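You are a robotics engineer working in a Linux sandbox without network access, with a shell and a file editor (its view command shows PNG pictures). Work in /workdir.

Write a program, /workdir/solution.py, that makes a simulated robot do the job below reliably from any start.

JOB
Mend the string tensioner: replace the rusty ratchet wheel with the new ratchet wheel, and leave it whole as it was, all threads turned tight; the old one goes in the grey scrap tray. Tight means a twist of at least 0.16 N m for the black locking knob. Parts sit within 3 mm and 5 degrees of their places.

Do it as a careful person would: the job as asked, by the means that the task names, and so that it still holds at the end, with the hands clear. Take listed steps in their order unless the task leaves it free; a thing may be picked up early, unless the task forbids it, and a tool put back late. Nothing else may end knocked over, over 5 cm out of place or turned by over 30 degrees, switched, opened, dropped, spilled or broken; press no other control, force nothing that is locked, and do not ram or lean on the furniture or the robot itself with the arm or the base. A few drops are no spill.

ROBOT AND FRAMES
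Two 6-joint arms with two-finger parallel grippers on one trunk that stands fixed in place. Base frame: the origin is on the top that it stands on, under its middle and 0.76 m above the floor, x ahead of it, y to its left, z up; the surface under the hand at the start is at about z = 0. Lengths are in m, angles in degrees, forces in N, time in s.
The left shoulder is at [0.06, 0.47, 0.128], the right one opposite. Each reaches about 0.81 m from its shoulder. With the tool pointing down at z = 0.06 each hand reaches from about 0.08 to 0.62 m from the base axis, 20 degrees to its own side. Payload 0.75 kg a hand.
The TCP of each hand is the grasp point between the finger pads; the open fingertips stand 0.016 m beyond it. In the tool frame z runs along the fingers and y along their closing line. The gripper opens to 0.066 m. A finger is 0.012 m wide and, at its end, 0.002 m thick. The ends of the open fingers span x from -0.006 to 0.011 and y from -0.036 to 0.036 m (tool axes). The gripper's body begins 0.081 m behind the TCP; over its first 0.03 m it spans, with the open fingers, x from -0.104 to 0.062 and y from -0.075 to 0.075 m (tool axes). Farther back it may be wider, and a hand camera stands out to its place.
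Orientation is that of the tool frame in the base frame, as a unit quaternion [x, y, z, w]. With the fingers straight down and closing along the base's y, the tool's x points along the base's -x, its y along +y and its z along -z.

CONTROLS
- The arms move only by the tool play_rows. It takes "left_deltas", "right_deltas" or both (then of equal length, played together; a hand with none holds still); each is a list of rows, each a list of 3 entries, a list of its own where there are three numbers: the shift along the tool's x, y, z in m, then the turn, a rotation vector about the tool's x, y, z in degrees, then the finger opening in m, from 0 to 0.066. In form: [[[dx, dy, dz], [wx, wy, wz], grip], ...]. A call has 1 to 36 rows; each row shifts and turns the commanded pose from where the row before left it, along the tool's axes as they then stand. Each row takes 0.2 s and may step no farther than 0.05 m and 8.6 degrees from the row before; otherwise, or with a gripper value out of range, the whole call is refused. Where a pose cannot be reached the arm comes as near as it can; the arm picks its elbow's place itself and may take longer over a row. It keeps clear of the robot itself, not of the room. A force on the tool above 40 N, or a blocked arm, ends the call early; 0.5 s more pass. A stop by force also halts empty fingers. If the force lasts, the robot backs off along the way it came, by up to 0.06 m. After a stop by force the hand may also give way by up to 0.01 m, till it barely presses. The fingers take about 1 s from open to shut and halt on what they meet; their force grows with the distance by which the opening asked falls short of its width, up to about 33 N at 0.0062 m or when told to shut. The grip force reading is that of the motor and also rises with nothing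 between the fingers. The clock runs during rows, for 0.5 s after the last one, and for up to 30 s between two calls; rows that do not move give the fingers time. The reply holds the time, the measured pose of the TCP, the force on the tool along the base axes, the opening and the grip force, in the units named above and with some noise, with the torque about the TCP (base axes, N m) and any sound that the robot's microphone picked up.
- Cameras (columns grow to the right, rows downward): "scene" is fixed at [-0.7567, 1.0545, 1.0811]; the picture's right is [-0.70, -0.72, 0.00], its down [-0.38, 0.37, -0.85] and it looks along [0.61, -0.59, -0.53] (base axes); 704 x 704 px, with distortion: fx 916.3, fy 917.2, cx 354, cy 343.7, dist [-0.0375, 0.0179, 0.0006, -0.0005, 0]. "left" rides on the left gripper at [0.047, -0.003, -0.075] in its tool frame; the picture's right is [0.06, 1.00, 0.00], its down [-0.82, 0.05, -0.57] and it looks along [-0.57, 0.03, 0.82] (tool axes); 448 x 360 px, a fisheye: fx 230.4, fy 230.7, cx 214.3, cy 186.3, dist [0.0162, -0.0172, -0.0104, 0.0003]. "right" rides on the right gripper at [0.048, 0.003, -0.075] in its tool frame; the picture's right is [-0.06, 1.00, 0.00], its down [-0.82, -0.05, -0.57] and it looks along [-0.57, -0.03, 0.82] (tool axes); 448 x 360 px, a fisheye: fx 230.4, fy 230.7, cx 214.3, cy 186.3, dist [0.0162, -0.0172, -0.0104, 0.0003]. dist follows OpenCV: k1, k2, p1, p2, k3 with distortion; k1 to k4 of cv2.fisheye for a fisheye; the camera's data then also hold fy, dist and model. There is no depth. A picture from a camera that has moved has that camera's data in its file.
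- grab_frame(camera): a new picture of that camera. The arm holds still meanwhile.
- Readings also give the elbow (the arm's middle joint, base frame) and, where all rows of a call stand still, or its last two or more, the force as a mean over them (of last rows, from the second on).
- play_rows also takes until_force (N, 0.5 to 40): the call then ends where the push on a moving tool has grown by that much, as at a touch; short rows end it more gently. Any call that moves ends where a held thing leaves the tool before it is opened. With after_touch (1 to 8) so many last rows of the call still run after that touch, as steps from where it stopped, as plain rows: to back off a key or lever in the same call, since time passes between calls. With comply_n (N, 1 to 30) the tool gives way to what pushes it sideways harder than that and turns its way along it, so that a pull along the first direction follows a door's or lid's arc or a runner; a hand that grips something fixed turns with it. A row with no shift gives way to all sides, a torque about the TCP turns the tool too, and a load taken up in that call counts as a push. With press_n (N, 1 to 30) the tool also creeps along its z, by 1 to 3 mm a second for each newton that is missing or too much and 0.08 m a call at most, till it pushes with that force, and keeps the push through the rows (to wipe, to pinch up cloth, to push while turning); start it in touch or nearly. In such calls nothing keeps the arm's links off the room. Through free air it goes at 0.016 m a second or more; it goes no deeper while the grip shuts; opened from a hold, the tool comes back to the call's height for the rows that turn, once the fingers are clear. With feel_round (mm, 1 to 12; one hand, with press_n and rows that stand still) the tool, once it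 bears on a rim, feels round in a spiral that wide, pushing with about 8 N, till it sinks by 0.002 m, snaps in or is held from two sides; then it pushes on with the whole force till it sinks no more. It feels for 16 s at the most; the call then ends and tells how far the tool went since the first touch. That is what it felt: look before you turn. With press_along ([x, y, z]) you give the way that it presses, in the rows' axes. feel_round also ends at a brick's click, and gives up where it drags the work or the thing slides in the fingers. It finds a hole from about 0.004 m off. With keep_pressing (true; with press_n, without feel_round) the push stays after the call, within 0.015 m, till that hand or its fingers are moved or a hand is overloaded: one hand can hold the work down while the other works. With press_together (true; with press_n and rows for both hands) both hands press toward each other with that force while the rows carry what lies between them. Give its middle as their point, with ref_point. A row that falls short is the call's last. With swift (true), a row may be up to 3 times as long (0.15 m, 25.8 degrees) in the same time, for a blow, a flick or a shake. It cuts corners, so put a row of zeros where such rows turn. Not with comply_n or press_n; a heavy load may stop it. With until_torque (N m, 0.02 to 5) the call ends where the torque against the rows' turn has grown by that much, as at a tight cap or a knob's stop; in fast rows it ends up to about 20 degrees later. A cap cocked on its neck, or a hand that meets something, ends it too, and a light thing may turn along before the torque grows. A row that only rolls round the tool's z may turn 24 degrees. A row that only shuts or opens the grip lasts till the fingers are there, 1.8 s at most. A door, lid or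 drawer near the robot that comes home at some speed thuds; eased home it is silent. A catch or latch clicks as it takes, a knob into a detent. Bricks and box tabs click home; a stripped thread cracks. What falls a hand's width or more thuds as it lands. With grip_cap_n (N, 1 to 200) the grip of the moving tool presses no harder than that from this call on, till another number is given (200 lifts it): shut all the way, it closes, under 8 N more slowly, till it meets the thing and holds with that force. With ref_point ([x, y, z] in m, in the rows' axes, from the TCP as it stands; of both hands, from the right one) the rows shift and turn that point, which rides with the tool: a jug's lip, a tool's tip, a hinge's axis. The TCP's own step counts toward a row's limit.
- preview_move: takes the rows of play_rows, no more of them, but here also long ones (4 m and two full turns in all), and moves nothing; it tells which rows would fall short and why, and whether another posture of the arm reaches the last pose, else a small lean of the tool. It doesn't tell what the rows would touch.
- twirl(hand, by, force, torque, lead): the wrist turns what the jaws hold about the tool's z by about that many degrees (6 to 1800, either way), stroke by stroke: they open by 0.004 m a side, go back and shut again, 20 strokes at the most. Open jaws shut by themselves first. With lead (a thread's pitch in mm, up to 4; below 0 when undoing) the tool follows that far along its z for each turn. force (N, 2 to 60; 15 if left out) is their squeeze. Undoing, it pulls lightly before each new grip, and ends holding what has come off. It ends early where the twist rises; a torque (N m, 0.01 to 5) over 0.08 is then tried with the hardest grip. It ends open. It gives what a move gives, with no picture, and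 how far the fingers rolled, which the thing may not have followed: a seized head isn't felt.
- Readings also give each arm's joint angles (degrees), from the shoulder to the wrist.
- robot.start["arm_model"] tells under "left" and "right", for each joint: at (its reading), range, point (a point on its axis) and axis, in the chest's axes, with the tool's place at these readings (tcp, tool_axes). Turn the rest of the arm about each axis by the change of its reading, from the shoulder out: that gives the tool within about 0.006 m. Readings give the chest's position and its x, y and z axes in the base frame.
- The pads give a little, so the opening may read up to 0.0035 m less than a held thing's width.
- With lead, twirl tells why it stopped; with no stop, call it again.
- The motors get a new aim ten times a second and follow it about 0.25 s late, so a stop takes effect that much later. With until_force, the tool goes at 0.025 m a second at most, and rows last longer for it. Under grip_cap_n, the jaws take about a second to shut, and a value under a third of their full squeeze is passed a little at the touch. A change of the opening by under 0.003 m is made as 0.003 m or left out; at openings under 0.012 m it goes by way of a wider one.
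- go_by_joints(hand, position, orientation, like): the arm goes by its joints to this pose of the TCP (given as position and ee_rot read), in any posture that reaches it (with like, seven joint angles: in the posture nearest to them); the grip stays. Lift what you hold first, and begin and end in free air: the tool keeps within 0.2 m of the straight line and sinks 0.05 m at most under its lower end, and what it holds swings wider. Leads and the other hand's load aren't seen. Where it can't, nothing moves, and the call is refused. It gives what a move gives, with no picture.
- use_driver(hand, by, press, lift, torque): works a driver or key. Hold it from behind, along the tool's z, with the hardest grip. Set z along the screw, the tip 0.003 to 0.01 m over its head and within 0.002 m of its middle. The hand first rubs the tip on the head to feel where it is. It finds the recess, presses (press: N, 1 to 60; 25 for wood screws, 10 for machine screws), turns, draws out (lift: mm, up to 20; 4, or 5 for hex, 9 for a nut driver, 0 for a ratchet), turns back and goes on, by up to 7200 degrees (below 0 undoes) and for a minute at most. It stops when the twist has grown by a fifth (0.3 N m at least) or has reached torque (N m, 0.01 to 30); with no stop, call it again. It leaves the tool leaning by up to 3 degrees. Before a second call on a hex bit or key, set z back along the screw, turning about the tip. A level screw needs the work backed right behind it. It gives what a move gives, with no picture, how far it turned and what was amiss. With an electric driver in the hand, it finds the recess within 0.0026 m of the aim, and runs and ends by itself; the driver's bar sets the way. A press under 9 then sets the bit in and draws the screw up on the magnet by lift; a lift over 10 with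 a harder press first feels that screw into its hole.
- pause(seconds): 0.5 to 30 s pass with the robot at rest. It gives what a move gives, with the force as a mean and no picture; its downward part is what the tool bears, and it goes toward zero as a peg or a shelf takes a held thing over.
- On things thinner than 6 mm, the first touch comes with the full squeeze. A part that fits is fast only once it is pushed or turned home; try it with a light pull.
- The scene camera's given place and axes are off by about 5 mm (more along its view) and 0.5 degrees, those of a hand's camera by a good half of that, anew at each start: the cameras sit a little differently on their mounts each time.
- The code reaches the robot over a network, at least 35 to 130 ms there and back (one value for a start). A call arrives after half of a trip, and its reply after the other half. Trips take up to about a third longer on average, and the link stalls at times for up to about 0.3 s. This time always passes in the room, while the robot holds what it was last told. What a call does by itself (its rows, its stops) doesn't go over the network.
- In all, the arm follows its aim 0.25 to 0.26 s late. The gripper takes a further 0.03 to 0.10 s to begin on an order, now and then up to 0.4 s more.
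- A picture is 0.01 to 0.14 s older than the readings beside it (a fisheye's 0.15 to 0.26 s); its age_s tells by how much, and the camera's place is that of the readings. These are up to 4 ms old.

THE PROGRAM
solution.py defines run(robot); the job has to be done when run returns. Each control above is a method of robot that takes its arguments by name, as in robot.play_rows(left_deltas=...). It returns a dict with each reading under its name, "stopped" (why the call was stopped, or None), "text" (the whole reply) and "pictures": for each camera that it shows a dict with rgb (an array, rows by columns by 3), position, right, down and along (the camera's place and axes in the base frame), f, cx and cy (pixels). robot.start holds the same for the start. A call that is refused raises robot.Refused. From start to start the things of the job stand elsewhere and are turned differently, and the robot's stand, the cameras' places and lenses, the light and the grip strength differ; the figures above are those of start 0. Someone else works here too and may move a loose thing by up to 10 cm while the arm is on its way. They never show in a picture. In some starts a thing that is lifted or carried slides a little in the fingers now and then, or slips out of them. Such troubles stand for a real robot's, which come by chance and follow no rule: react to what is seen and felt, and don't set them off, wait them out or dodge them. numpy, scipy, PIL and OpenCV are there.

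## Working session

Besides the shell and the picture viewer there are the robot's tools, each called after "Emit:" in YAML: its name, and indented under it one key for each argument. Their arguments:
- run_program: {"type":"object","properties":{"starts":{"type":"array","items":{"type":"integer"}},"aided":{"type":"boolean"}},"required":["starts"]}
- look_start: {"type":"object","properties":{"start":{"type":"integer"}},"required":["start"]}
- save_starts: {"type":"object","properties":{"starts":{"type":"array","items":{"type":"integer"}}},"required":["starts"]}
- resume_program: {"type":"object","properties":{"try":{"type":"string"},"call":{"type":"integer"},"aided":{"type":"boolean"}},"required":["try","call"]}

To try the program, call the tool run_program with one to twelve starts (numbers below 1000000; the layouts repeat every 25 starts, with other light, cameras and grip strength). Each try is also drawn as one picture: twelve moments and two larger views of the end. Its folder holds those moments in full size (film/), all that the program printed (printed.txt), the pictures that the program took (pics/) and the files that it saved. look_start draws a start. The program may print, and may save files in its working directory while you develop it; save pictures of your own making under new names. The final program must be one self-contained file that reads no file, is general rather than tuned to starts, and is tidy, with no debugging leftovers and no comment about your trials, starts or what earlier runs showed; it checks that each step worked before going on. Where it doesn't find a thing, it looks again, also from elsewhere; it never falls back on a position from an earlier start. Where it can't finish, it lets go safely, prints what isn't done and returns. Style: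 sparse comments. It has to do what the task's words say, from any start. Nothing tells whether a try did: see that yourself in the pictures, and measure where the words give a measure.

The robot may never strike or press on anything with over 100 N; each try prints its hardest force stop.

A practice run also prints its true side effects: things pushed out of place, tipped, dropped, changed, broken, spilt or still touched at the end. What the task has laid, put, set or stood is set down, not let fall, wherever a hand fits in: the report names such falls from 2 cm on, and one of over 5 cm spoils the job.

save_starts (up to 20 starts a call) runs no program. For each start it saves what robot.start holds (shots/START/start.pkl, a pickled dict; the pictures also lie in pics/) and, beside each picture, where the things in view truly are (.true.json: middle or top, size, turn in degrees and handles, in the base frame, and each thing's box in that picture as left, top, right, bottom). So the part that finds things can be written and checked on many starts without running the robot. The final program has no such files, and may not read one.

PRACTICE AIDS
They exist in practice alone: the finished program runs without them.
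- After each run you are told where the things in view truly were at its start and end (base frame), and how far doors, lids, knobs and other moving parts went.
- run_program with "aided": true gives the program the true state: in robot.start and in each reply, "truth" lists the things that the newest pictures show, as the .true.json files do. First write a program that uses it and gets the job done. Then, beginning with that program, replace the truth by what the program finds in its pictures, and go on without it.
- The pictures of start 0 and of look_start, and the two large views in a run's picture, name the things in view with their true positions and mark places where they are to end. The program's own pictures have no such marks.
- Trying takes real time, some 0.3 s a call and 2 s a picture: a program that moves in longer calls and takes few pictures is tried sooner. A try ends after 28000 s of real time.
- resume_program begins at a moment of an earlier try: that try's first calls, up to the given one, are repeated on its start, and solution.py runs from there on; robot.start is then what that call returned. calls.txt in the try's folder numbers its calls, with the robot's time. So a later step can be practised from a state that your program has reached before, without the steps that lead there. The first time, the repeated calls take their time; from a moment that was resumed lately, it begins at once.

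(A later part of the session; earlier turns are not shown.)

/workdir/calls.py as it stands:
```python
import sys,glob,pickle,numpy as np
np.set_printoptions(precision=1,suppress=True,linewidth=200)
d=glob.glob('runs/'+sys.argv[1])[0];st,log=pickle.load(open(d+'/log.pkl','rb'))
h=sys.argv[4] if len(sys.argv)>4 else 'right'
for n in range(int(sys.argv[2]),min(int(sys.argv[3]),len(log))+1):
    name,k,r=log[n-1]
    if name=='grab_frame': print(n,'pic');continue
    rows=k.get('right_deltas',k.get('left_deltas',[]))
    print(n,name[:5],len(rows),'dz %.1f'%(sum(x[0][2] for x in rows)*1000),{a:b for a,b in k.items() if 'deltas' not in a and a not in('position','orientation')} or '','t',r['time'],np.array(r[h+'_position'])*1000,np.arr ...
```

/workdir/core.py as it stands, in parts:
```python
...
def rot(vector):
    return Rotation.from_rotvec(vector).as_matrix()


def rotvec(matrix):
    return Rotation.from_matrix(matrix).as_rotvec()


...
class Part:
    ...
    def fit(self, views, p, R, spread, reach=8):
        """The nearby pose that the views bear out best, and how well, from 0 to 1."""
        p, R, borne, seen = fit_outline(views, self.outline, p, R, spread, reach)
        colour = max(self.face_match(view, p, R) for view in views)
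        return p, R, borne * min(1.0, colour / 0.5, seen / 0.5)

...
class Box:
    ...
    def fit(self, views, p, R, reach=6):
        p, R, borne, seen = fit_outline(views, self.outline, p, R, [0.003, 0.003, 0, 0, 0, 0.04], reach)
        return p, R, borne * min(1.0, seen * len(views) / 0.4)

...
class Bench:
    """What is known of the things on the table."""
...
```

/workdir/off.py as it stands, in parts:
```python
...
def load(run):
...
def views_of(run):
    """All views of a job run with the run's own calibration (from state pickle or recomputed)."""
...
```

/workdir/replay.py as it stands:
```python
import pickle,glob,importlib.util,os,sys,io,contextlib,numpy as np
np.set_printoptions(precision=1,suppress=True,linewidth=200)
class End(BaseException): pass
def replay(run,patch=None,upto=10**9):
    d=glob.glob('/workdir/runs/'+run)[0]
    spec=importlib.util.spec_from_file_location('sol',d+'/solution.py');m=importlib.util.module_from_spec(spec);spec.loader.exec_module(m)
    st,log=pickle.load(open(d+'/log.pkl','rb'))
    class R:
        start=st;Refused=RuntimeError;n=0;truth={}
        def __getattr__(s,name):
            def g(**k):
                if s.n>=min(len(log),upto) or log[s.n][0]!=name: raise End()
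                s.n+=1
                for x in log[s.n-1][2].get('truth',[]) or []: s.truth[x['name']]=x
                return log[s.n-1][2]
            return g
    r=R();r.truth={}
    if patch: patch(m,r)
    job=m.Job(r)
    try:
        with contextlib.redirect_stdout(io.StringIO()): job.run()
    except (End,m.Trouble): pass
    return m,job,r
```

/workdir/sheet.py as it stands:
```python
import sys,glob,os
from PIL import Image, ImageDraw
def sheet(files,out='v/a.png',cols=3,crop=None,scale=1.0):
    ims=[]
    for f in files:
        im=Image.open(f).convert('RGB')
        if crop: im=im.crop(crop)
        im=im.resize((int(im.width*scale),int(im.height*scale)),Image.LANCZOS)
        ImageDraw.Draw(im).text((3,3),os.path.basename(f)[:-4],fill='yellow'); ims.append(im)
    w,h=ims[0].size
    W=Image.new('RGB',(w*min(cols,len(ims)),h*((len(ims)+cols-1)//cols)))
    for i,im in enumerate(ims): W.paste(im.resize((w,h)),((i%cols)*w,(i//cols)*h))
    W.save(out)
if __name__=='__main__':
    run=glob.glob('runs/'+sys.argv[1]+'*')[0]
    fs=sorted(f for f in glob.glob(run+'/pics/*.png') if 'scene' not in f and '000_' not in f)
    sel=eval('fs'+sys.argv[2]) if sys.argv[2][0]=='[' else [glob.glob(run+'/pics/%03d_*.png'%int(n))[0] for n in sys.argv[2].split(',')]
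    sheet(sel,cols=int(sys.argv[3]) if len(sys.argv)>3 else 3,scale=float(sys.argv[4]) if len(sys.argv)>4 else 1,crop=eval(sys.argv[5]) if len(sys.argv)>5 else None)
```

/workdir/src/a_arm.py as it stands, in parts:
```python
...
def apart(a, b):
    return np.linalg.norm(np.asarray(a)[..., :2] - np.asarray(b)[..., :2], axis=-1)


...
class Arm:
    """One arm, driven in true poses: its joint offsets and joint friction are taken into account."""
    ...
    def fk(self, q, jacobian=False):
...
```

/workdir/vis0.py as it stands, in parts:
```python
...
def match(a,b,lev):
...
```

```bash
cd /workdir && python3 calls.py 017_start24 168 184 left; python3 calls.py 017_start24 318 345 right; tail -12 runs/017_start24/notes.txt | cut -c1-200; python3 - <<'E'
import pickle
st,log=pickle.load(open('runs/017_start17/log.pkl','rb'))
print(log[198][2]['text'][:1500])
st,log=pickle.load(open('runs/017_start2/log.pkl','rb'))
print(log[326][2]['text'][:2000])
E
```

```text
168 play_ 11 dz -141.7  t 325.6 [182.5 354.1 202.5] [ 0.4 -0.4  0.2] w 65.9 
169 play_ 17 dz 115.4  t 329.6 [220.2 221.4  87.8] [-3.8  5.8 -1.7] w 65.9 
170 pic
171 play_ 15 dz 9.6  t 333.4 [217.9 223.3  83. ] [ 0.4 -0.7  4.3] w 65.9 
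172 pic
173 play_ 4 dz 18.8  t 334.8 [219.  223.3  63.6] [ 1.3 -1.8  3.2] w 65.9 
174 play_ 10 dz 34.8 {'until_force': 8} t 337.4 [220.9 222.6  29.1] [ 0.1 -0.9  4.6] w 65.9 
175 pic
176 play_ 5 dz -47.0  t 339.1 [219.4 224.2  64.5] [ 0.1 -0.1 -6.8] w 65.9 
177 play_ 10 dz 46.7 {'until_force': 8} t 342.1 [220.6 223.1  29.5] [-0.3 -0.7  5.2] w 65.9 
178 pic
179 play_ 5 dz -47.1  t 343.8 [218.6 224.6  64.8] [-0.4 -1.  -6. ] w 65.9 
180 play_ 10 dz 46.6 {'until_force': 8} t 346.8 [219.6 224.3  30. ] [ 0.6 -1.2  5. ] w 65.9 
181 pic
182 play_ 29 dz -164.5  t 353.4 [215.3 224.7 183.2] [ 2.  -1.7 -3.6] w 65.9 
183 pic
184 play_ 25 dz 12.4  t 359.0 [215.4 224.6 182.1] [-0.3  0.   0.8] w 65.9 
318 play_ 9 dz -1.9  t 638.3 [ 172.9 -104.8  140.7] [0.1 1.4 1.9] w 50.0 
319 play_ 9 dz 0.1  t 640.7 [ 170.  -106.   139.9] [-0.8  2.2  2.6] w 50.0 
320 play_ 12 dz 18.2 {'until_force': 8} t 643.6 [ 170.9 -105.9  123.9] [0.6 0.2 1.3] w 50.0 stopped in row 12 (right hand): the force on the tool change
321 go_by 0 dz 0.0 {'hand': 'right', 'like': [73.3, 7.2, 0.0, 101.1, -0.4, 72.0, -21.8]} t 644.5 [ 170.9 -105.9  123.9] [-0.6 -0.8  5.9] w 50.0 
322 play_ 4 dz 0.0  t 645.9 [ 170.9 -105.9  123.9] [-0.3 -1.1  6.9] w 50.0 
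323 pic
324 play_ 19 dz 79.0 {'until_force': 10} t 650.2 [ 170.1 -106.3   47.8] [ 0.3  0.4 -1.5] w 50.0 stopped in row 18 (right hand): the force on the tool change
325 go_by 0 dz 0.0 {'hand': 'right', 'like': [73.3, 13.4, 0.0, 108.5, -0.3, 58.8, -21.8]} t 651.0 [ 170.1 -106.3   47.8] [0.2 0.2 6.9] w 50.0 
326 play_ 4 dz 0.0  t 652.4 [ 170.1 -106.3   47.8] [ 0.5 -0.3  7.5] w 50.0 
327 play_ 4 dz 2.8 {'until_force': 13} t 653.6 [ 170.1 -106.3   47.8] [ 0.1  0.1 -1.2] w 50.0 stopped in row 3 (right hand): the force on the tool changed
328 go_by 0 dz 0.0 {'hand': 'right', 'like': [73.3, 13.4, 0.0, 108.5, -0.3, 58.7, -21.7]} t 654.5 [ 170.1 -106.3   47.8] [0.1 0.5 7.9] w 50.0 
329 play_ 4 dz 0.0  t 655.9 [ 170.1 -106.3   47.8] [0.2 0.  8.2] w 50.0 
330 play_ 4 dz 2.8 {'until_force': 15} t 657.2 [ 170.1 -106.2   47.7] [-0.6 -4.6 19.8] w 50.0 
331 play_ 3 dz 0.0  t 659.5 [ 170.3 -106.4   47.7] [ 0.   0.6 -0.7] w 65.9 
332 play_ 5 dz -55.8  t 661.1 [ 170.3 -107.4   82.7] [ 0.5 -0.4 -5.6] w 65.9 
333 pic
334 pic
311   628 send in row 6 (he force on the tool changed [171.8 -106.3 137.1] F [-0. -1.  8.]
313   629 in_hand new ratch [173.4 -111.0 138.2] held [1.7 0.4 -4.5] tilt [1.6 0.2] w 50.0 F [-0.  0.  8.] q 0.55 T[173.0 -111.0 129.0] t0
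315   631 in_hand new ratch [173.5 -110.6 152.3] held [1.8 0.4 -4.9] tilt [0.5 0.3] w 50.0 F [-1.  1. -7.] q 0.55 T[173.0 -111.0 142.0] t1
319   641 aim off [-1.4 -0.1 0.2]
321   644 send in row 12 the force on the tool change [168.8 -104.6 122.9] F [-1. -1.  6.]
323   646 in_hand new ratch [170.7 -109.0 123.9] held [1.7 0.4 -4.7] tilt [0.8 0.5] w 50.0 F [-0. -1.  8.] q 0.57 T[170.0 -109.0 114.0] t0
325   651 send in row 18 the force on the tool change [168.3 -105.5 46.9] F [0. 0. 7.]
328   654 send in row 3 (he force on the tool changed [168.3 -105.5 46.8] F [0. 0. 8.]
330   657 lower True off [-0.9 -0.8 4.9] F [-2. -6. 19.]
333   661 refit new ratch [170.5 -110.9 48.2] tilt [0.0 0.0] moved 2.1 q 0.46 T[170.0 -111.0 38.0] t0
333   661 !! search Trouble('dev limit') q 0.46
333   661 !! persist Trouble('dev limit') q 0.46
time: 391.6
left_position: [0.1727, 0.3722, 0.2008]
left_ee_rot: [0.295, 0.955, -0.023, -0.004]
left_wrist_force: [1.4, -1.0, -0.3]
left_ft_torque: [-0.01, -0.02, 0.01]
left_gripper_width: 0.066
left_grip_force: 0.1
left_joint angles: [37.3, -41.1, 0.0, 129.8, 2.7, 91.0, 3.0]
left_elbow: [-0.0609, 0.562, 0.3931]
right_position: [0.0787, -0.0152, 0.0614]
right_ee_rot: [0.866, -0.498, -0.048, 0.017]
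right_wrist_force: [0.4, 0.9, 2.9]
right_ft_torque: [-0.27, 0.11, 0.04]
right_gripper_width: 0.0656
right_grip_force: 0.1
right_joint angles: [85.1, 24.1, 0.0, 89.0, 6.3, 66.5, -37.6]
right_elbow: [0.075, -0.2939, 0.3781]
right hand out of reach, approached as far as the arm can: row 1 (row 1: the arm would meet the robot's body; short by 0.003 m and 0.0 degrees)
right joints allow a turn about the tool's z of: [0.0, -20.0]
chest position: [0.0, -0.0, 0.1281]
chest axes: [[1.0, 0.0, 0.0], [0.0, 1.0, 0.0], [0.0, 0.0, 1.0]]
time: 678.5
left_position: [0.1861, 0.3629, 0.2069]
left_ee_rot: [0.278, 0.96, 0.019, 0.028]
left_wrist_force: [-0.3, -0.5, 0.8]
left_mean force: [0.09, -0.12, 0.04]
left_ft_torque: [0.0, -0.01, -0.01]
left_gripper_width: 0.0657
left_grip_force: 0.0
left_joint angles: [44.6, -38.7, 0.0, 127.4, -3.5, 89.5, 12.1]
left_elbow: [-0.0409, 0.569, 0.3989]
right_position: [0.1978, -0.0258, 0.1458]
right_ee_rot: [0.13, 0.991, -0.015, -0.027]
right_wrist_force: [-2.0, -4.3, -2.1]
right_mean force: [-1.79, -4.29, -2.58]
right_ft_torque: [0.19, -0.03, -0.06]
right_gripper_width: 0.0661
right_grip_force: 0.2
right_joint angles: [71.6, 23.6, 0.0, 72.9, 2.8, 85.8, 86.2]
right_elbow: [0.115, -0.3042, 0.379]
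chest position: [0.0001, 0.0001, 0.1282]
chest axes: [[1.0, 0.0, 0.0], [0.0, 1.0, 0.0], [0.0, 0.0, 1.0]]
fingers rolled: 11.0
strokes: 2
stopped: the twist at the wrist rose to the torque asked for
```

```bash
cd /workdir && python3 - <<'E'
import pickle,re
for s in (24,17,2,4):
    st,log=pickle.load(open(f'runs/017_start{s}/log.pkl','rb'))
    print('##',s)
    c=0
    for n,(name,k,r) in enumerate(log):
        t=r.get('text','')
        for l in t.splitlines():
            if not re.match(r'(time|left_|right_|chest|stopped in|fingers|strokes|stopped)',l) and name!='grab_frame' and l.strip():
                c+=1
                if c<12: print(n+1,name,l[:190])
    print(c)
print(log[5][2].keys())
E
```

```text
## 24
3 play_rows left joints allow a turn about the tool's z of: [170.0, -170.0]
5 play_rows left joints allow a turn about the tool's z of: [170.0, -170.0]
7 play_rows left joints allow a turn about the tool's z of: [130.0, -220.0]
9 play_rows left joints allow a turn about the tool's z of: [220.0, -130.0]
11 play_rows left joints allow a turn about the tool's z of: [170.0, -170.0]
13 play_rows left joints allow a turn about the tool's z of: [130.0, -220.0]
15 play_rows left joints allow a turn about the tool's z of: [210.0, -130.0]
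17 play_rows left joints allow a turn about the tool's z of: [180.0, -160.0]
19 play_rows left joints allow a turn about the tool's z of: [160.0, -180.0]
21 play_rows left joints allow a turn about the tool's z of: [170.0, -170.0]
22 play_rows right joints allow a turn about the tool's z of: [170.0, -170.0]
223
## 17
3 play_rows left joints allow a turn about the tool's z of: [170.0, -170.0]
5 play_rows left joints allow a turn about the tool's z of: [170.0, -170.0]
7 play_rows left joints allow a turn about the tool's z of: [130.0, -220.0]
9 play_rows left joints allow a turn about the tool's z of: [220.0, -130.0]
11 play_rows left joints allow a turn about the tool's z of: [170.0, -170.0]
13 play_rows left joints allow a turn about the tool's z of: [130.0, -220.0]
15 play_rows left joints allow a turn about the tool's z of: [210.0, -130.0]
17 play_rows left joints allow a turn about the tool's z of: [180.0, -160.0]
19 play_rows left joints allow a turn about the tool's z of: [160.0, -180.0]
21 play_rows left joints allow a turn about the tool's z of: [170.0, -170.0]
22 play_rows right joints allow a turn about the tool's z of: [170.0, -170.0]
204
## 2
3 play_rows left joints allow a turn about the tool's z of: [170.0, -170.0]
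5 play_rows left joints allow a turn about the tool's z of: [170.0, -170.0]
7 play_rows left joints allow a turn about the tool's z of: [130.0, -220.0]
9 play_rows left joints allow a turn about the tool's z of: [220.0, -130.0]
11 play_rows left joints allow a turn about the tool's z of: [170.0, -170.0]
13 play_rows left joints allow a turn about the tool's z of: [130.0, -220.0]
15 play_rows left joints allow a turn about the tool's z of: [210.0, -130.0]
17 play_rows left joints allow a turn about the tool's z of: [230.0, -110.0]
19 play_rows left joints allow a turn about the tool's z of: [130.0, -210.0]
21 play_rows left joints allow a turn about the tool's z of: [180.0, -160.0]
22 play_rows right joints allow a turn about the tool's z of: [170.0, -170.0]
245
## 4
3 play_rows left joints allow a turn about the tool's z of: [170.0, -170.0]
5 play_rows left joints allow a turn about the tool's z of: [170.0, -170.0]
7 play_rows left joints allow a turn about the tool's z of: [130.0, -220.0]
9 play_rows left joints allow a turn about the tool's z of: [220.0, -130.0]
11 play_rows left joints allow a turn about the tool's z of: [170.0, -170.0]
13 play_rows left joints allow a turn about the tool's z of: [130.0, -220.0]
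15 play_rows left joints allow a turn about the tool's z of: [210.0, -130.0]
17 play_rows left joints allow a turn about the tool's z of: [220.0, -120.0]
19 play_rows left joints allow a turn about the tool's z of: [120.0, -220.0]
21 play_rows left joints allow a turn about the tool's z of: [170.0, -170.0]
22 play_rows right joints allow a turn about the tool's z of: [170.0, -170.0]
292
dict_keys(['stopped', 'text', 'taken', 'truth', 'pictures'])
```

```bash
cd /workdir && python3 - <<'E'
import pickle,re
for s in (24,17,2,4):
    st,log=pickle.load(open(f'runs/017_start{s}/log.pkl','rb'))
    print('##',s)
    c=0
    for n,(name,k,r) in enumerate(log):
        t=r.get('text','')
        for l in t.splitlines():
            if not re.match(r'(time|left_|right_|chest|stopped in|fingers|strokes|stopped|\w+ joints allow)',l) and name!='grab_frame' and l.strip():
                c+=1
                if c<9: print(n+1,name,l[:200])
    print(c)
print(log[4][2].keys())
E
```

```text
## 24
0
## 17
198 play_rows right hand out of reach, approached as far as the arm can: row 1 (row 1: the arm would meet the robot's body; short by 0.004 m and 0.0 degrees)
199 play_rows right hand out of reach, approached as far as the arm can: row 1 (row 1: the arm would meet the robot's body; short by 0.003 m and 0.0 degrees)
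222 play_rows right hand out of reach, approached as far as the arm can: row 8 (row 8: the arm would meet the robot's body; short by 0.004 m and 0.0 degrees)
245 play_rows right hand out of reach, approached as far as the arm can: row 8 (row 8: the arm would meet the robot's body; short by 0.004 m and 0.0 degrees)
268 play_rows right hand out of reach, approached as far as the arm can: row 9 (row 9: the arm would meet the robot's body; short by 0.005 m and 0.0 degrees)
291 play_rows right hand out of reach, approached as far as the arm can: row 8 (row 8: the arm would meet the robot's body; short by 0.005 m and 0.0 degrees)
6
## 2
0
## 4
0
dict_keys(['stopped', 'text', 'time', 'left_position', 'left_ee_rot', 'left_wrist_force', 'left_mean force', 'left_ft_torque', 'left_gripper_width', 'left_grip_force', 'left_joint angles', 'left_elbow', 'right_position', 'right_ee_rot', 'right_wrist_force', 'right_mean force', 'right_ft_torque', 'right_gripper_width', 'right_grip_force', 'right_joint angles', 'right_elbow', "left joints allow a turn about the tool's z of", 'chest position', 'chest axes', 'truth', 'pictures'])
```

```bash
cd /workdir && cat > an30.py <<'E'
import sys
from replay import *
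run=sys.argv[1];side=sys.argv[2];upto=int(sys.argv[3])
def patch(m,r):
    send=m.Arm.send
    def s(arm,rows,**k):
        x=send(arm,rows,**k)
        if arm.side==side:
            p,R=arm.fk(arm.command);p2,R2=arm.fk(arm.q)
            print(r.n,len(rows),'p',p2*1000,'dp',(p2-p)*1000,'dq',np.degrees(arm.q-arm.command),'q6 %.0f'%np.degrees(arm.q[5]),bool(x),file=sys.stderr)
        return x
    m.Arm.send=s
replay(run,patch,upto)
E
python3 an30.py 017_start24 left 285 2>&1 | awk 'NR<12||NR%2==0' | cut -c1-140
```

```text
3 9 p [270.79 330.65 247.96] dp [ 2.26  0.15 -8.54] dq [-0.39  1.37  0.48  0.09 -0.1  -0.35] q6 -0 False
5 10 p [120.23 239.58 222.71] dp [-0.54  3.97 -1.17] dq [-0.18 -0.56  0.66  0.08  0.2   0.05] q6 0 False
7 7 p [197.88 269.37 171.91] dp [-3.67  0.35  1.95] dq [ 0.58 -0.61  0.13  0.1   0.39  0.63] q6 -44 False
9 18 p [300.09 199.96 199.59] dp [-2.28  0.9  -5.31] dq [ 0.12  0.03  0.98  0.1  -0.47 -0.44] q6 45 False
11 14 p [191.12 119.82 249.49] dp [ 1.38  1.37 -5.57] dq [-0.26  0.29  0.71 -0.02 -0.2   0.15] q6 0 False
13 10 p [241.11  77.94 199.61] dp [-1.44  0.99 -6.36] dq [ 0.16  0.31  0.76 -0.09 -0.22  0.04] q6 -45 False
15 16 p [220.91  30.55 210.23] dp [ 1.45  1.91 -6.4 ] dq [-0.29  0.25  0.83  0.11 -0.22 -0.45] q6 40 False
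17 9 p [158.29 -61.48 179.89] dp [ 0.06  1.21 -3.7 ] dq [ 0.05  0.4  -0.03 -0.23  0.46  0.37] q6 13 False
19 7 p [159.38 -62.9  168.  ] dp [ -1.48  -0.17 -11.79] dq [0.13 1.04 0.4  0.07 0.02 0.07] q6 -8 False
21 14 p [183.84 351.39 202.23] dp [-3.86 -2.37 -0.39] dq [ 1.44  0.36 -0.13 -0.01  0.61  1.32] q6 3 False
169 17 p [220.16 221.43  87.82] dp [-7.33  3.02 -2.31] dq [ 0.67 -0.51  1.13  0.14  0.07 -7.02] q6 57 False
171 16 p [217.92 223.36  83.04] dp [-4.24  1.62  2.02] dq [ 0.36 -0.61  0.26  0.2   0.75  0.21] q6 9 False
174 10 p [220.83 222.62  29.15] dp [-5.04 -0.53  1.94] dq [ 0.86 -0.48  0.14 -0.04  0.63  0.59] q6 9 False
177 10 p [220.62 223.12  29.58] dp [-5.33 -0.23  2.28] dq [ 0.75 -0.51  0.1   0.19  0.86  0.42] q6 9 False
180 10 p [219.61 224.3   30.  ] dp [-6.05  0.66  2.51] dq [ 0.82 -0.78  0.39  0.08  0.74  0.61] q6 9 False
184 25 p [215.36 224.61 182.1 ] dp [-5.69  0.26  2.28] dq [ 0.9  -0.44 -0.01 -0.03  0.84  0.54] q6 2 False
188 31 p [215.51 224.88  99.44] dp [-6.17  1.58  2.25] dq [ 0.69 -0.86  0.46  0.18  0.7   0.73] q6 -38 False
192 7 p [218.36 225.15  79.96] dp [-5.5   0.79  2.87] dq [ 0.75 -0.72  0.17  0.05  0.94  8.53] q6 41 False
195 10 p [219.98 226.56  29.44] dp [-6.16  1.91  2.54] dq [ 0.68 -1.06  0.72  0.16  0.53  7.87] q6 40 False
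198 10 p [219.7  226.1   31.04] dp [-6.48  1.22  3.37] dq [ 0.74 -1.05  0.49  0.28  0.87  8.01] q6 40 False
201 10 p [220.2  225.59  30.39] dp [-5.9   0.62  2.98] dq [ 0.93 -1.    0.52 -0.13  0.53  8.21] q6 41 False
205 25 p [213.93 224.98 180.81] dp [-6.91  2.04 -3.18] dq [ 0.96 -0.46  1.08 -0.12  0.08  0.65] q6 2 False
209 31 p [214.98 223.68  89.69] dp [-7.33  0.52  0.97] dq [ 1.01 -0.57  0.44  0.16  0.64  1.23] q6 -38 False
213 9 p [217.27 224.95  79.35] dp [-6.42  0.67  2.4 ] dq [ 1.02 -0.8   0.36 -0.13  0.73  1.2 ] q6 18 False
216 10 p [219.15 222.49  30.29] dp [-6.46 -0.63  3.55] dq [ 1.14 -0.83  0.16 -0.15  0.95  0.94] q6 18 False
219 10 p [219.98 224.33  31.97] dp [-5.72  0.41  4.49] dq [ 1.05 -1.04  0.19 -0.43  1.13  1.33] q6 18 False
222 10 p [219.87 224.21  30.3 ] dp [-5.8   0.78  2.84] dq [ 0.95 -0.81  0.31 -0.27  0.88  1.  ] q6 18 False
226 25 p [214.72 224.02 181.11] dp [-5.68  0.49  0.98] dq [ 0.89 -0.34  0.15 -0.06  0.72  0.74] q6 2 False
230 31 p [213.97 222.1  103.94] dp [-6.54 -0.11  2.53] dq [ 1.07 -0.62  0.14 -0.04  0.82  1.03] q6 -38 False
234 13 p [217.66 223.52  80.08] dp [-5.52 -0.12  2.41] dq [ 0.9  -0.56  0.08 -0.04  0.82  1.16] q6 -5 False
237 10 p [219.23 222.53  28.8 ] dp [-6.26 -0.63  1.44] dq [ 0.87 -0.68  0.52  0.39  0.16  0.62] q6 -6 False
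240 10 p [219.35 222.    30.65] dp [-5.49 -0.84  2.71] dq [ 0.81 -0.63  0.13  0.25  0.73  0.84] q6 -6 False
243 10 p [218.35 223.94  29.13] dp [-7.07  0.3   1.33] dq [ 0.98 -0.81  0.71  0.2   0.19  0.84] q6 -6 False
247 25 p [213.85 224.6  180.92] dp [-8.29  1.3  -3.01] dq [ 1.12 -0.54  1.13  0.1   0.04  1.14] q6 3 False
251 31 p [215.47 222.66  89.08] dp [-7.68 -1.08  0.26] dq [ 1.29 -0.47  0.48  0.1   0.21  1.53] q6 -37 False
255 9 p [216.3  225.05  79.02] dp [-7.37  0.41  1.8 ] dq [ 1.19 -0.95  0.65 -0.09  0.33  1.34] q6 18 False
258 10 p [216.98 223.14  28.66] dp [-9.34 -0.9   1.97] dq [ 1.53 -1.01  0.8   0.12  0.18  1.39] q6 18 False
261 10 p [217.27 223.22  29.69] dp [-8.39 -0.66  2.34] dq [ 1.43 -0.83  0.46 -0.06  0.66  1.41] q6 18 False
265 10 p [216.17 224.14  31.9 ] dp [-0.11  0.21  0.01] dq [-0.01  0.01 -0.01 -0.    0.09 -0.  ] q6 19 True
269 25 p [220.91 223.02 180.9 ] dp [-0.85  1.   -3.12] dq [ 0.05  0.38  0.22 -0.05  0.19 -0.26] q6 1 False
273 31 p [219.11 220.89  97.59] dp [-0.9  -0.44 -0.17] dq [ 0.21  0.12 -0.1  -0.03  0.18  0.23] q6 -39 False
277 9 p [223.89 224.97  76.99] dp [-1.72  0.46 -0.43] dq [ 0.14 -0.    0.1   0.14  0.21 -0.31] q6 61 False
280 10 p [225.91 226.    26.35] dp [-0.9   0.1  -0.56] dq [ 0.1   0.2  -0.12  0.05  0.32  0.29] q6 62 False
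283 4 p [225.39 226.66  25.06] dp [-1.42  0.76 -1.84] dq [ 0.11  0.2   0.21  0.06 -0.12  0.29] q6 62 False
285 25 p [159.57  38.57  56.79] dp [-0.87  2.15 -2.8 ] dq [-0.06  0.28  0.14  0.24  0.34  0.22] q6 -6 False
```

```bash
cd /workdir && python3 - <<'E'
import pickle,numpy as np
np.set_printoptions(precision=2,suppress=True,linewidth=200)
st,log=pickle.load(open('runs/017_start24/log.pkl','rb'))
for n in (168,169,171,188,190,192,194,195,197,198,203):
    name,k,r=log[n-1]
    if name!='play_rows': print(n,name);continue
    rows=k['left_deltas']
    print(n,len(rows),'roll',np.array([x[1][2] for x in rows]).round(1).tolist() if n in(169,192) else round(sum(x[1][2] for x in rows),1),r['left_joint angles'],r['left_ft_torque'],r['time'],r["left joints allow a turn about the tool's z of"])
E
```

```text
Traceback (most recent call last):
  File "<stdin>", line 7, in <module>
KeyError: 'left_deltas'
```

```bash
cd /workdir && python3 - <<'E'
import pickle,numpy as np
np.set_printoptions(precision=2,suppress=True,linewidth=200)
st,log=pickle.load(open('runs/017_start24/log.pkl','rb'))
for n in (168,169,171,188,190,192,194,195,197,198,203):
    name,k,r=log[n-1]
    if 'left_deltas' not in k: print(n,name);continue
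    rows=k['left_deltas']
    print(n,len(rows),'roll',np.array([x[1][2] for x in rows]).round(1).tolist() if n in(169,192) else round(sum(x[1][2] for x in rows),1),r['left_joint angles'],r['left_ft_torque'],r['time'],r["left joints allow a turn about the tool's z of"])
E
python3 sheet.py 017_start24 '[38:44]' 3 0.8
```

```text
168 play_rows
169 17 roll [0.0, -2.9, -3.1, -3.4, -3.4, -3.7, -3.7, -3.8, -3.9, -4.0, -4.0, -4.0, -4.0, 0.0, 0.0, 0.0, 0.0] [52.5, -3.6, 0.0, 122.6, 7.8, 63.7, 56.7] [-0.09, -0.13, -0.02] 329.6 [230.0, -110.0]
171 15 roll 52.5 [55.1, -4.8, 0.0, 124.7, 3.7, 60.7, 8.8] [0.21, 0.12, -0.02] 333.4 [180.0, -160.0]
188 31 roll 149.4 [55.3, -6.9, 0.0, 123.4, 3.7, 63.9, -38.1] [0.2, 0.16, -0.03] 372.1 [130.0, -210.0]
190 20 roll -80.1 [55.5, -6.7, 0.0, 123.2, 3.7, 63.6, 41.7] [-0.05, -0.02, -0.02] 376.7 [210.0, -130.0]
192 6 roll [0.0, 2.4, -0.1, 0.0, 0.0, 0.0] [55.7, -5.5, 0.0, 126.2, 2.5, 58.5, 40.7] [0.19, 0.21, 0.02] 378.6 [210.0, -130.0]
194 4 roll -0.3 [55.7, -4.1, 0.0, 128.1, 2.5, 54.9, 40.6] [0.22, 0.14, 0.0] 380.1 [210.0, -130.0]
195 10 roll -0.4 [55.4, 0.6, 0.0, 130.9, 2.6, 47.5, 40.2] [0.22, 0.13, -0.01] 382.8 [210.0, -130.0]
197 5 roll 0.5 [55.8, -4.3, 0.0, 128.3, 2.2, 55.2, 40.9] [-0.21, -0.1, 0.06] 384.5 [210.0, -130.0]
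198 10 roll -0.5 [55.4, 0.4, 0.0, 130.6, 2.7, 48.0, 40.3] [0.23, 0.12, 0.0] 387.6 [210.0, -130.0]
203 33 roll 149.2 [55.3, -12.0, 0.0, 112.1, 3.7, 80.4, -107.5] [-0.06, -0.04, 0.03] 399.6 [60.0, -280.0]
```

View /workdir/v/a.png

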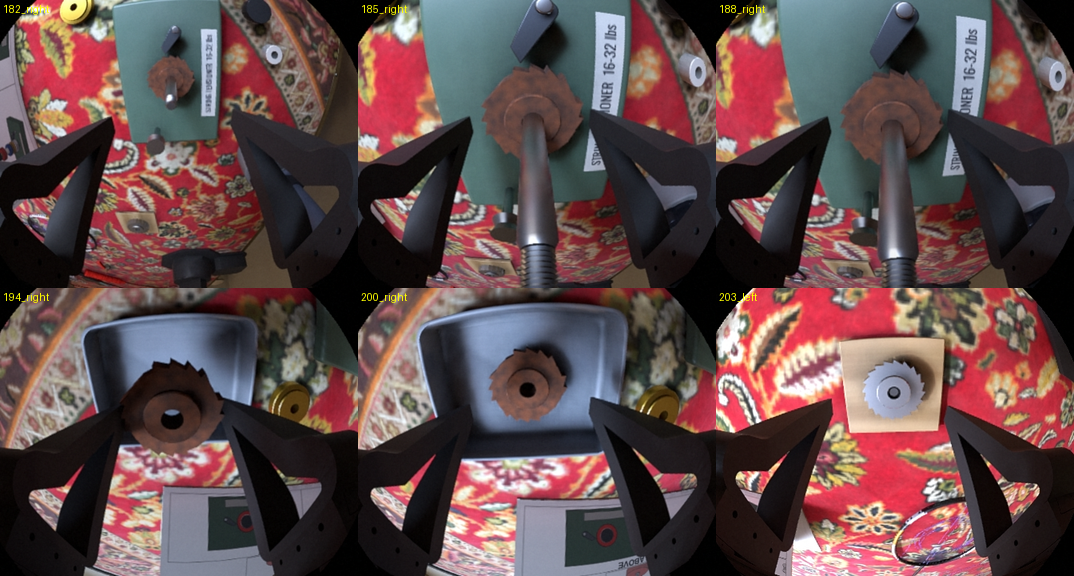

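```bash
cd /workdir && cat > an31.py <<'E'
import pickle,numpy as np
from core import *
np.set_printoptions(precision=1,suppress=True,linewidth=200)
st,log=pickle.load(open('runs/017_start24/log.pkl','rb'))
def acc(mode):
    k=log[0][1];p=np.array(k['position']);R=Rotation.from_quat(k['orientation']).as_matrix();out=[]
    for n,(name,k,r) in enumerate(log[:262]):
        if 'left_deltas' not in k: continue
        for s,w,g in k['left_deltas']:
            s=np.array(s);w=np.array(w)
            if mode=='r4': s=s.round(4)
            if mode=='r3': s=s.round(3)
            if mode=='w1': w=w.round(1)
            if mode=='dead':
                s=s*(np.linalg.norm(s)>1e-4)
            Q=rot(np.radians(w))
            if mode=='euler': Q=Rotation.from_euler('xyz',w,degrees=True).as_matrix()
            if mode=='turnfirst': R=R@Q;p=p+R@s
            elif mode=='mid': p=p+R@rot(np.radians(w)/2)@s;R=R@Q
            else: p=p+R@s;R=R@Q
        if n+1 in (3,19,21,169,174,195,216,237,258):
            Rm=Rotation.from_quat(r['left_ee_rot']).as_matrix()
            out.append(np.r_[(np.array(r['left_position'])-p)*1000,np.degrees(rotvec(Rm@R.T))])
    return np.array(out)
for m in ('plain','r4','w1','turnfirst','mid'):
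    print(m);print(acc(m)[[1,2,4,6,8]])
E
python3 an31.py
```

```text
plain
[[ -1.5  -0.2 -11.8   1.4   0.3  -0. ]
 [ -3.9  -2.4  -0.4   0.6   0.7  -0.1]
 [ -5.   -0.6   1.9   0.3   0.3  -0.3]
 [ -7.1  -1.1   3.6   0.1   0.3  -0.1]
 [ -9.3  -0.9   1.9  -0.    0.2  -0.1]]
r4
[[ -1.7  -0.1 -11.6   1.4   0.3  -0. ]
 [ -4.1  -2.2  -0.4   0.6   0.7  -0.1]
 [ -5.1  -0.7   2.1   0.3   0.3  -0.3]
 [ -6.9  -0.6   2.4   0.1   0.3  -0.1]
 [ -7.8  -0.5   2.8  -0.    0.2  -0.1]]
w1
[[ -0.4  -0.2 -13.6   1.9   0.1   0.1]
 [ -4.5  -2.5   0.9   1.1   0.8   0.2]
 [ -4.4   0.8   2.4   0.7  -0.1   0.2]
 [ -4.3  -2.2   4.1   0.   -2.2   0.8]
 [ -5.   -3.2   2.5  -0.2  -3.9   3.5]]
turnfirst
[[ 27.7 -45.3 -11.9   1.4   0.3  -0. ]
 [ 61.  -49.5  -1.8   0.6   0.7  -0.1]
 [ 52.5 -52.1   1.7   0.3   0.3  -0.3]
 [ 54.1 -64.1   1.    0.1   0.3  -0.1]
 [ 56.9 -75.7  -3.   -0.    0.2  -0.1]]
mid
[[ 13.4 -22.  -11.9   1.4   0.3  -0. ]
 [ 28.9 -25.6  -1.1   0.6   0.7  -0.1]
 [ 24.1 -25.9   1.8   0.3   0.3  -0.3]
 [ 23.8 -32.2   2.3   0.1   0.3  -0.1]
 [ 24.1 -37.9  -0.6  -0.    0.2  -0.1]]
```

```bash
cd /workdir && ls runs/017_start2 | grep -v state_; cat runs/017_start2/printed.txt; python3 - <<'E'
import pickle
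for s in (2,4):
    st,log=pickle.load(open(f'runs/017_start{s}/log.pkl','rb'))
    print([x for x in st['truth'] if 'knob' in x['name']])
    t=pickle.load(open(f'runs/017_start{s}/truth.pkl','rb'))
    print(t['black locking knob']); print(list(t))
E
grep -E "survey|refit (red|whi|blu|bra|rus|bla)" runs/017_start24/notes.txt | cut -c1-150 | head -30; grep -E "rusty|lower|!!" runs/017_start4/notes.txt | awk '/rusty/||f{f=1;print}' | head -24 | cut -c1-150
```

```text
calls.txt
film
film.png
log.pkl
notes.txt
pics
printed.txt
solution.py
truth.pkl
done
[{'name': 'black locking knob', 'centre': [0.2, -0.021, 0.12], 'size': [0.034, 0.034, 0.025], 'yaw': -57.0, 'tilt': 0, 'foot_top_z': [0.108, 0.133]}]
{'name': 'black locking knob', 'centre': [0.2, -0.021, 0.12], 'size': [0.034, 0.034, 0.025], 'yaw': 80.0, 'tilt': 0, 'foot_top_z': [0.108, 0.133]}
['tensioner base', 'new ratchet wheel', 'brass drum half', 'blue drum half', 'white nylon collar', 'red hand wheel', 'black locking knob', 'rusty ratchet wheel', 'winder scrap', 'grey scrap tray', 'tensioner leaflet', 'purple racket string', 'string hook', 'stringing awl', 'torn-off packet strip', 'green-grip racket', 'spare part board']
[{'name': 'black locking knob', 'centre': [0.229, 0.041, 0.12], 'size': [0.034, 0.034, 0.025], 'yaw': -119.0, 'tilt': 0, 'foot_top_z': [0.108, 0.133]}]
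{'name': 'black locking knob', 'centre': [0.23, 0.041, 0.12], 'size': [0.034, 0.034, 0.025], 'yaw': 19.0, 'tilt': 0, 'foot_top_z': [0.108, 0.133]}
['tensioner base', 'new ratchet wheel', 'brass drum half', 'blue drum half', 'white nylon collar', 'red hand wheel', 'black locking knob', 'rusty ratchet wheel', 'winder scrap', 'spare part board', 'tensioner leaflet', 'grey scrap tray', 'string hook', 'stringing awl', 'purple racket string', 'green-grip racket']
 21    38 survey left (34, np.float64(0.18922335734176687), True) [185.1 -106.7 134.4] yaw 98.3 base [185.4 -109.6 19.0] q 0.69 [-0.0 -0.4 -3.7 -0.4 -
 40    77 survey right (36, np.float64(0.234951828019002), True) [169.4 -109.3 132.2] yaw 97.4 base [169.4 -110.0 19.0] q 0.69 [-0.0 0.2 0.6 -0.4 -2.5
 42    88 refit black loc [168.7 -107.5 134.3] tilt [0.0 0.0] moved 2.3 q 0.73 T[169.0 -111.0 120.0] t0
 45    91 refit black loc [168.7 -107.7 133.9] tilt [0.0 0.0] moved 1.9 q 0.73 T[169.0 -111.0 120.0] t0
 89   185 refit black loc [73.7 -207.1 25.5] tilt [0.0 0.0] moved 2.1 q 0.83 T[73.0 -209.0 13.0] t0
 91   191 refit red hand  [169.7 -109.2 107.1] tilt [0.0 0.0] moved 0.2 q 0.69 T[169.0 -111.0 98.0] t0
 94   194 refit red hand  [169.7 -109.5 107.3] tilt [0.0 0.0] moved 0.5 q 0.68 T[169.0 -111.0 98.0] t0
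104   211 refit red hand  [119.4 -260.7 18.5] tilt [0.0 0.0] moved 1.6 q 0.86 T[119.0 -263.0 9.0] t0
106   215 refit white nyl [169.7 -109.4 89.9] tilt [0.0 0.0] moved 1.0 q 0.71 T[169.0 -111.0 81.0] t0
109   219 refit white nyl [169.7 -109.4 89.3] tilt [0.0 0.0] moved 0.4 q 0.64 T[169.0 -111.0 81.0] t0
119   237 refit white nyl [38.7 -156.1 16.4] tilt [0.0 0.0] moved 1.8 q 0.85 T[39.0 -157.0 8.0] t0
121   241 refit blue drum [169.7 -109.0 73.0] tilt [0.0 0.0] moved 0.4 q 0.70 T[170.0 -111.0 66.0] t0
124   245 refit blue drum [169.5 -109.8 72.9] tilt [0.0 0.0] moved 0.5 q 0.63 T[170.0 -111.0 66.0] t0
134   264 refit blue drum [182.9 -310.1 14.2] tilt [0.0 0.0] moved 2.2 q 0.76 T[183.0 -311.0 7.0] t0
136   269 refit brass dru [169.3 -109.6 59.9] tilt [0.0 0.0] moved 0.9 q 0.56 T[170.0 -111.0 52.0] t0
139   274 refit brass dru [169.5 -109.3 59.0] tilt [0.0 0.0] moved 0.1 q 0.53 T[170.0 -111.0 52.0] t0
149   291 refit brass dru [295.8 -202.3 13.5] tilt [0.0 0.0] moved 2.3 q 0.71 T[296.0 -204.0 7.0] t0
151   295 refit rusty rat [169.4 -109.2 44.3] tilt [0.0 0.0] moved 0.7 q 0.43 T[169.0 -111.0 38.0] t0
154   300 refit rusty rat [169.1 -109.3 44.1] tilt [0.0 0.0] moved 0.9 q 0.46 T[169.0 -111.0 38.0] t0
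157   302 refit rusty rat [169.1 -108.8 44.0] tilt [0.0 0.0] moved 0.5 q 0.44 T[169.0 -111.0 38.0] t0
167   323 refit rusty rat [291.7 -321.3 18.8] tilt [0.0 0.0] moved 1.6 q 0.64 T[291.0 -323.0 12.0] t0
159   319 refit rusty rat [228.2 43.3 44.4] tilt [0.0 0.0] moved 0.9 q 0.43 T[230.0 41.0 38.0] t0
162   324 refit rusty rat [227.6 41.9 46.3] tilt [0.0 0.0] moved 1.9 q 0.45 T[230.0 41.0 38.0] t0
165   327 refit rusty rat [227.6 42.0 46.6] tilt [0.0 0.0] moved 0.3 q 0.45 T[230.0 41.0 38.0] t0
168   330 refit rusty rat [227.5 42.0 46.7] tilt [0.0 0.0] moved 0.1 q 0.46 T[230.0 41.0 38.0] t0
173   348 confirm rusty rat [227.5 43.3 45.0] True q 0.43 T[230.0 41.0 38.0] t0
173   348 search rusty ratchet wheel [227.5 42.9 46.9] T[230.0 41.0 38.0] t0
176   360 refit rusty rat [228.4 43.0 45.6] tilt [1.2 -5.2] moved 1.6 q 0.40 T[230.0 41.0 38.0] t0
179   365 refit rusty rat [227.5 42.0 46.0] tilt [1.2 -5.2] moved 1.7 q 0.42 T[230.0 41.0 38.0] t0
182   368 refit rusty rat [227.6 41.9 46.5] tilt [1.2 -5.2] moved 0.5 q 0.42 T[230.0 41.0 38.0] t0
185   371 refit rusty rat [227.4 41.8 46.9] tilt [1.2 -5.2] moved 0.5 q 0.42 T[230.0 41.0 38.0] t0
190   389 confirm rusty rat [227.5 43.3 45.0] False q 0.42 T[230.0 41.0 38.0] t0
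207   440 confirm rusty rat [233.5 44.5 37.4] True q 0.44 T[230.0 41.0 38.0] t0
207   440 search rusty ratchet wheel [227.6 42.6 45.9] T[230.0 41.0 38.0] t0
210   453 refit rusty rat [228.2 42.8 44.4] tilt [-0.8 -4.9] moved 1.6 q 0.41 T[230.0 41.0 38.0] t0
213   458 refit rusty rat [227.7 42.3 45.6] tilt [-0.8 -4.9] moved 1.2 q 0.43 T[230.0 41.0 38.0] t0
216   461 refit rusty rat [227.7 42.2 45.9] tilt [-0.8 -4.9] moved 0.3 q 0.41 T[230.0 41.0 38.0] t0
219   464 refit rusty rat [227.6 42.2 46.1] tilt [-0.8 -4.9] moved 0.2 q 0.43 T[230.0 41.0 38.0] t0
224   476 in_hand rusty rat [339.7 -304.1 77.1] held [0.9 0.3 0.0] tilt [0.7 -0.1] w 51.4 F [-7. -4. -3.] q 0.61 T[341.0 -306.0 67.0] t1
226   480 lower True off [1.1 4.4 3.3] F [0. 0. 6.]
229   484 refit rusty rat [344.1 -303.1 19.4] tilt [0.0 0.0] moved 2.2 q 0.61 T[344.0 -305.0 12.0] t0
229   484 persist ===== 6 rusty ratchet wheel T[344.0 -305.0 12.0] t0
234   496 lower True off [-0.2 -1.3 2.3] F [ 1. -1.  4.]
251   525 lower True off [-1.3 0.3 3.9] F [-0.  1.  8.]
259   541 lower True off [0.2 -1.3 0.3] F [ 0. -0.  5.]
```

```bash
cd /workdir && cat > an32.py <<'E'
from off import *
import sys
for run in ('017_start24','017_start4','017_start2'):
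    arms,V,st,log=views_of(run)
    S=pickle.load(open(sorted(glob.glob(f'runs/{run}/state_*.pkl'))[0],'rb'))
    B=Bench();B.base.p,B.base.R=S['things'][7];sp=S['spindle']
    print(run,'spindle-base',(sp-B.base.p[:2])*1000)
    out=[]
    for v in V[18:]:
        if apart(v.tool_p,sp)<0.02 and v.tool_p[2]>0.1:
            p,R,q=B.base.fit([v],B.base.p,B.base.R)
            _,_,q2=B.base.fit([v],B.base.p+[0.02,0.0,0],B.base.R)
            _,_,q3=B.base.fit([v],B.base.p+[0.0,0.02,0],B.base.R)
            out.append('%d%s z%.0f w%.0f (%.1f %.1f %.1f) %.2f %.2f %.2f'%(v.n,v.arm.side[0],v.tool_p[2]*1000,v.width*1000,*((p-B.base.p)[:2]*1000),np.degrees(rotvec(R@B.base.R.T)[2]),q,q2,q3))
    print(' | '.join(out[::2]))
E
python3 an32.py
```

```text
017_start24 spindle-base [0.07 0.71]
42r z166 w66 (-0.5 0.3 0.1) 0.74 0.39 0.59 | 91r z166 w66 (0.4 -0.1 0.0) 0.71 0.33 0.51 | 106r z165 w66 (0.4 0.0 -0.1) 0.73 0.42 0.51 | 136r z168 w66 (0.1 0.2 -0.0) 0.76 0.41 0.52 | 305r z150 w50 (0.1 1.8 0.1) 0.57 0.23 0.45 | 315r z151 w50 (0.7 -3.9 -0.1) 0.57 0.25 0.45
017_start4 spindle-base [-0.73  0.5 ]
43l z165 w66 (-1.6 -0.9 -0.2) 0.49 0.18 0.38 | 96l z167 w66 (-1.2 -1.7 -0.2) 0.65 0.21 0.42 | 113l z167 w66 (-1.1 -1.3 -0.2) 0.65 0.17 0.38 | 143l z167 w66 (-1.0 -1.4 -0.3) 0.67 0.25 0.38 | 171l z165 w66 (-1.1 -1.2 -0.2) 0.71 0.23 0.38 | 176r z169 w66 (0.4 0.2 -0.2) 0.65 0.24 0.23 | 190l z166 w66 (-0.2 -0.2 0.1) 0.68 0.22 0.19 | 194l z186 w66 (-0.3 -1.3 0.1) 0.67 0.20 0.31 | 205l z167 w66 (-0.9 -1.5 -0.3) 0.70 0.21 0.38 | 210r z169 w66 (0.2 -0.0 -0.3) 0.65 0.23 0.23 | 245l z127 w51 (-0.8 -2.0 0.1) 0.63 0.24 0.18 | 271l z126 w47 (-1.1 -1.5 -0.1) 0.61 0.22 0.22 | 297l z127 w47 (-1.0 -1.4 -0.2) 0.59 0.24 0.19 | 311l z159 w25 (-0.9 -1.4 -0.2) 0.60 0.31 0.43 | 321l z151 w25 (-0.9 -1.3 -0.2) 0.61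 0.29 0.41 | 328l z126 w66 (-1.3 -1.8 -0.4) 0.71 0.22 0.28 | 345l z129 w51 (-0.4 -0.0 -0.2) 0.54 0.25 0.15 | 363l z169 w33 (-1.5 -0.5 0.1) 0.55 0.20 0.36 | 375l z144 w33 (-1.6 -0.7 -0.0) 0.54 0.18 0.36 | 385l z142 w33 (-1.5 -0.7 0.1) 0.53 0.18 0.37 | 397l z138 w33 (-1.5 -0.5 0.0) 0.55 0.18 0.35 | 409l z165 w66 (-1.0 -1.3 -0.1) 0.65 0.21 0.37
017_start2 spindle-base [-0.46  0.39]
42r z167 w66 (0.8 -0.8 -0.0) 0.68 0.16 0.21 | 93r z165 w66 (-0.4 0.1 -0.1) 0.73 0.20 0.20 | 108r z166 w66 (-0.2 0.1 -0.0) 0.72 0.25 0.21 | 138r z165 w66 (-0.2 0.2 -0.1) 0.73 0.25 0.21 | 181l z160 w52 (-0.1 -1.1 0.2) 0.53 0.16 0.21 | 202r z159 w48 (2.0 -3.7 -0.1) 0.59 0.18 0.21 | 220r z159 w47 (-0.1 0.2 -0.1) 0.57 0.18 0.16 | 230r z113 w66 (-0.6 0.7 -0.1) 0.72 0.26 0.27 | 246r z127 w25 (-0.5 0.5 -0.1) 0.75 0.30 0.23 | 260r z159 w51 (-0.0 -0.1 -0.2) 0.55 0.17 0.14 | 270r z142 w66 (-0.4 0.5 -0.2) 0.71 0.25 0.21 | 288r z142 w33 (0.0 -1.0 -0.8) 0.55 0.15 0.17 | 300r z144 w33 (0.1 -0.9 -0.7) 0.52 0.14 0.17 | 312r z137 w32 (-0.1 -0.7 -0.8) 0.53 0.14 0.14 | 324r z137 w33 (-0.2 -0.7 -0.9) 0.54 0.16 0.17
```

```bash
cd /workdir && cat > an33.py <<'E'
import sys
from replay import *
run=sys.argv[1];a=int(sys.argv[2]);upto=int(sys.argv[3])
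def patch(m,r):
    f=m.Arm.follow
    def s(arm,poses,**k):
        x=f(arm,poses,**k)
        if r.n>=a: print(r.n,arm.side[0],'goal',poses[-1][0]*1000,'off',(arm.p-poses[-1][0])*1000,'dq',np.degrees(arm.q-arm.command),'F',arm.force,file=sys.stderr)
        return x
    m.Arm.follow=s
replay(run,patch,upto)
E
python3 an33.py 017_start4 158 222 2>&1 | grep -v "17[0-3] \|18[6-9] \|19[0-9] \|20[0-7] " | cut -c1-150
```

```text
158 r goal [227.53  43.33 165.  ] off [-2.97  0.93  4.11] dq [ 0.14  0.68 -0.45  0.09  0.71 -0.09] F [ -4.87 -15.69  -5.16]
160 r goal [228.96  45.97  63.5 ] off [-1.08  2.49  5.32] dq [ 0.27  0.29 -0.7   0.1   0.74 -0.19] F [0.58 2.21 3.48]
161 r goal [228.96  45.97  48.5 ] off [-0.94  2.47  3.42] dq [ 0.26  0.27 -0.31  0.1   0.3  -0.19] F [1.13 3.21 3.38]
163 r goal [229.03  44.55  64.78] off [-1.64  1.67  2.21] dq [ 0.31  3.14 -0.09  0.09  0.46  0.11] F [-0.07 -0.25 -5.16]
164 r goal [229.03  44.55  49.78] off [-0.41  3.62  4.24] dq [ 0.32  0.7  -1.26 -0.1   0.99  0.14] F [0.43 2.06 3.34]
166 r goal [229.    44.65  65.1 ] off [-0.88  2.21  3.09] dq [ 0.32  3.43 -0.79 -0.1   1.01  0.14] F [ 0.03 -0.35 -4.68]
167 r goal [229.    44.65  50.1 ] off [-0.18  4.25 11.79] dq [ 0.31  3.18 -1.51 -0.1   1.34  0.14] F [ 5.58 15.83  0.43]
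169 r goal [ 200. -360.  200.] off [1.47 0.56 1.69] dq [ 0.2   1.3   0.34 -0.12 -0.06  0.02] F [ 0.71  1.28 -4.71]
174 l goal [200. 360. 200.] off [1.79 1.07 1.97] dq [-0.28  1.21  0.35 -0.05  0.11 -0.45] F [ 2.05 -1.53 -3.52]
175 r goal [227.53  43.33 165.  ] off [-4.01  0.43  3.47] dq [0.23 0.23 0.49 0.09 0.16 0.01] F [-2.48 -7.81 -1.62]
177 r goal [228.96  45.97  63.5 ] off [-1.58  3.11  4.  ] dq [ 0.35  0.26 -0.4   0.09  0.26 -0.09] F [0.55 2.18 3.46]
178 r goal [228.96  45.97  48.5 ] off [-1.35  3.86  3.44] dq [ 0.35  0.49 -0.71  0.09  0.39 -0.09] F [0.53 2.61 3.41]
180 r goal [228.97  44.63  64.49] off [-2.28  2.08  1.79] dq [ 0.39  3.08  0.1   0.09  0.2  -0.09] F [-0.64  0.22 -4.95]
181 r goal [228.97  44.63  49.49] off [-1.74  4.06  4.24] dq [ 0.39  0.58 -1.04  0.09  0.75 -0.09] F [0.75 2.58 3.58]
183 r goal [228.99  44.58  65.01] off [-2.51  2.19  2.99] dq [ 0.41  3.05 -0.07  0.1   0.4  -0.09] F [ 0.36  1.13 -4.75]
184 r goal [228.99  44.58  50.01] off [-2.85  2.73  4.62] dq [ 0.45 -0.   -0.04  0.11  0.15 -0.09] F [0.62 2.46 3.11]
208 l goal [200. 360. 200.] off [-0.94  0.82  0.26] dq [ 0.05  1.06  0.78  0.04  0.18 -0.15] F [ 1.02 -1.56 -4.94]
209 r goal [227.53  43.33 165.  ] off [-4.    0.87  3.87] dq [ 0.27  0.64 -0.34  0.01  0.72  0.11] F [ -3.33 -10.86  -3.01]
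211 r goal [228.96  45.97  63.5 ] off [-3.56  3.34  5.22] dq [ 0.58  0.32 -0.75  0.    0.78  0.11] F [0.57 2.18 3.68]
212 r goal [228.96  45.97  48.5 ] off [-2.34  3.66  3.64] dq [ 0.47  0.3  -0.4   0.    0.2   0.11] F [0.27 2.82 3.43]
214 r goal [229.11  44.92  64.15] off [-2.5   1.99  3.13] dq [0.43 2.99 0.   0.   0.38 0.23] F [-0.26  0.3  -4.76]
215 r goal [229.11  44.92  49.15] off [-1.86  3.61  5.25] dq [ 0.42  0.64 -1.34  0.    1.25  0.23] F [0.09 2.13 3.27]
217 r goal [229.14  44.79  64.38] off [-4.65 -4.78 -4.62] dq [ 0.43  2.64 -0.19  0.   -0.15  0.23] F [ 4.58 15.03 -1.18]
218 r goal [229.14  44.79  49.38] off [-3.1  -0.13  0.12] dq [ 0.43  0.6  -0.27  0.    1.02  0.23] F [ -4.02 -13.39  -0.19]
222 r goal [228.72  45.97 165.  ] off [0.08 2.   2.32] dq [ 0.31  1.55 -1.71 -0.21  1.12  0.23] F [ -5.87 -18.01  -6.98]
```

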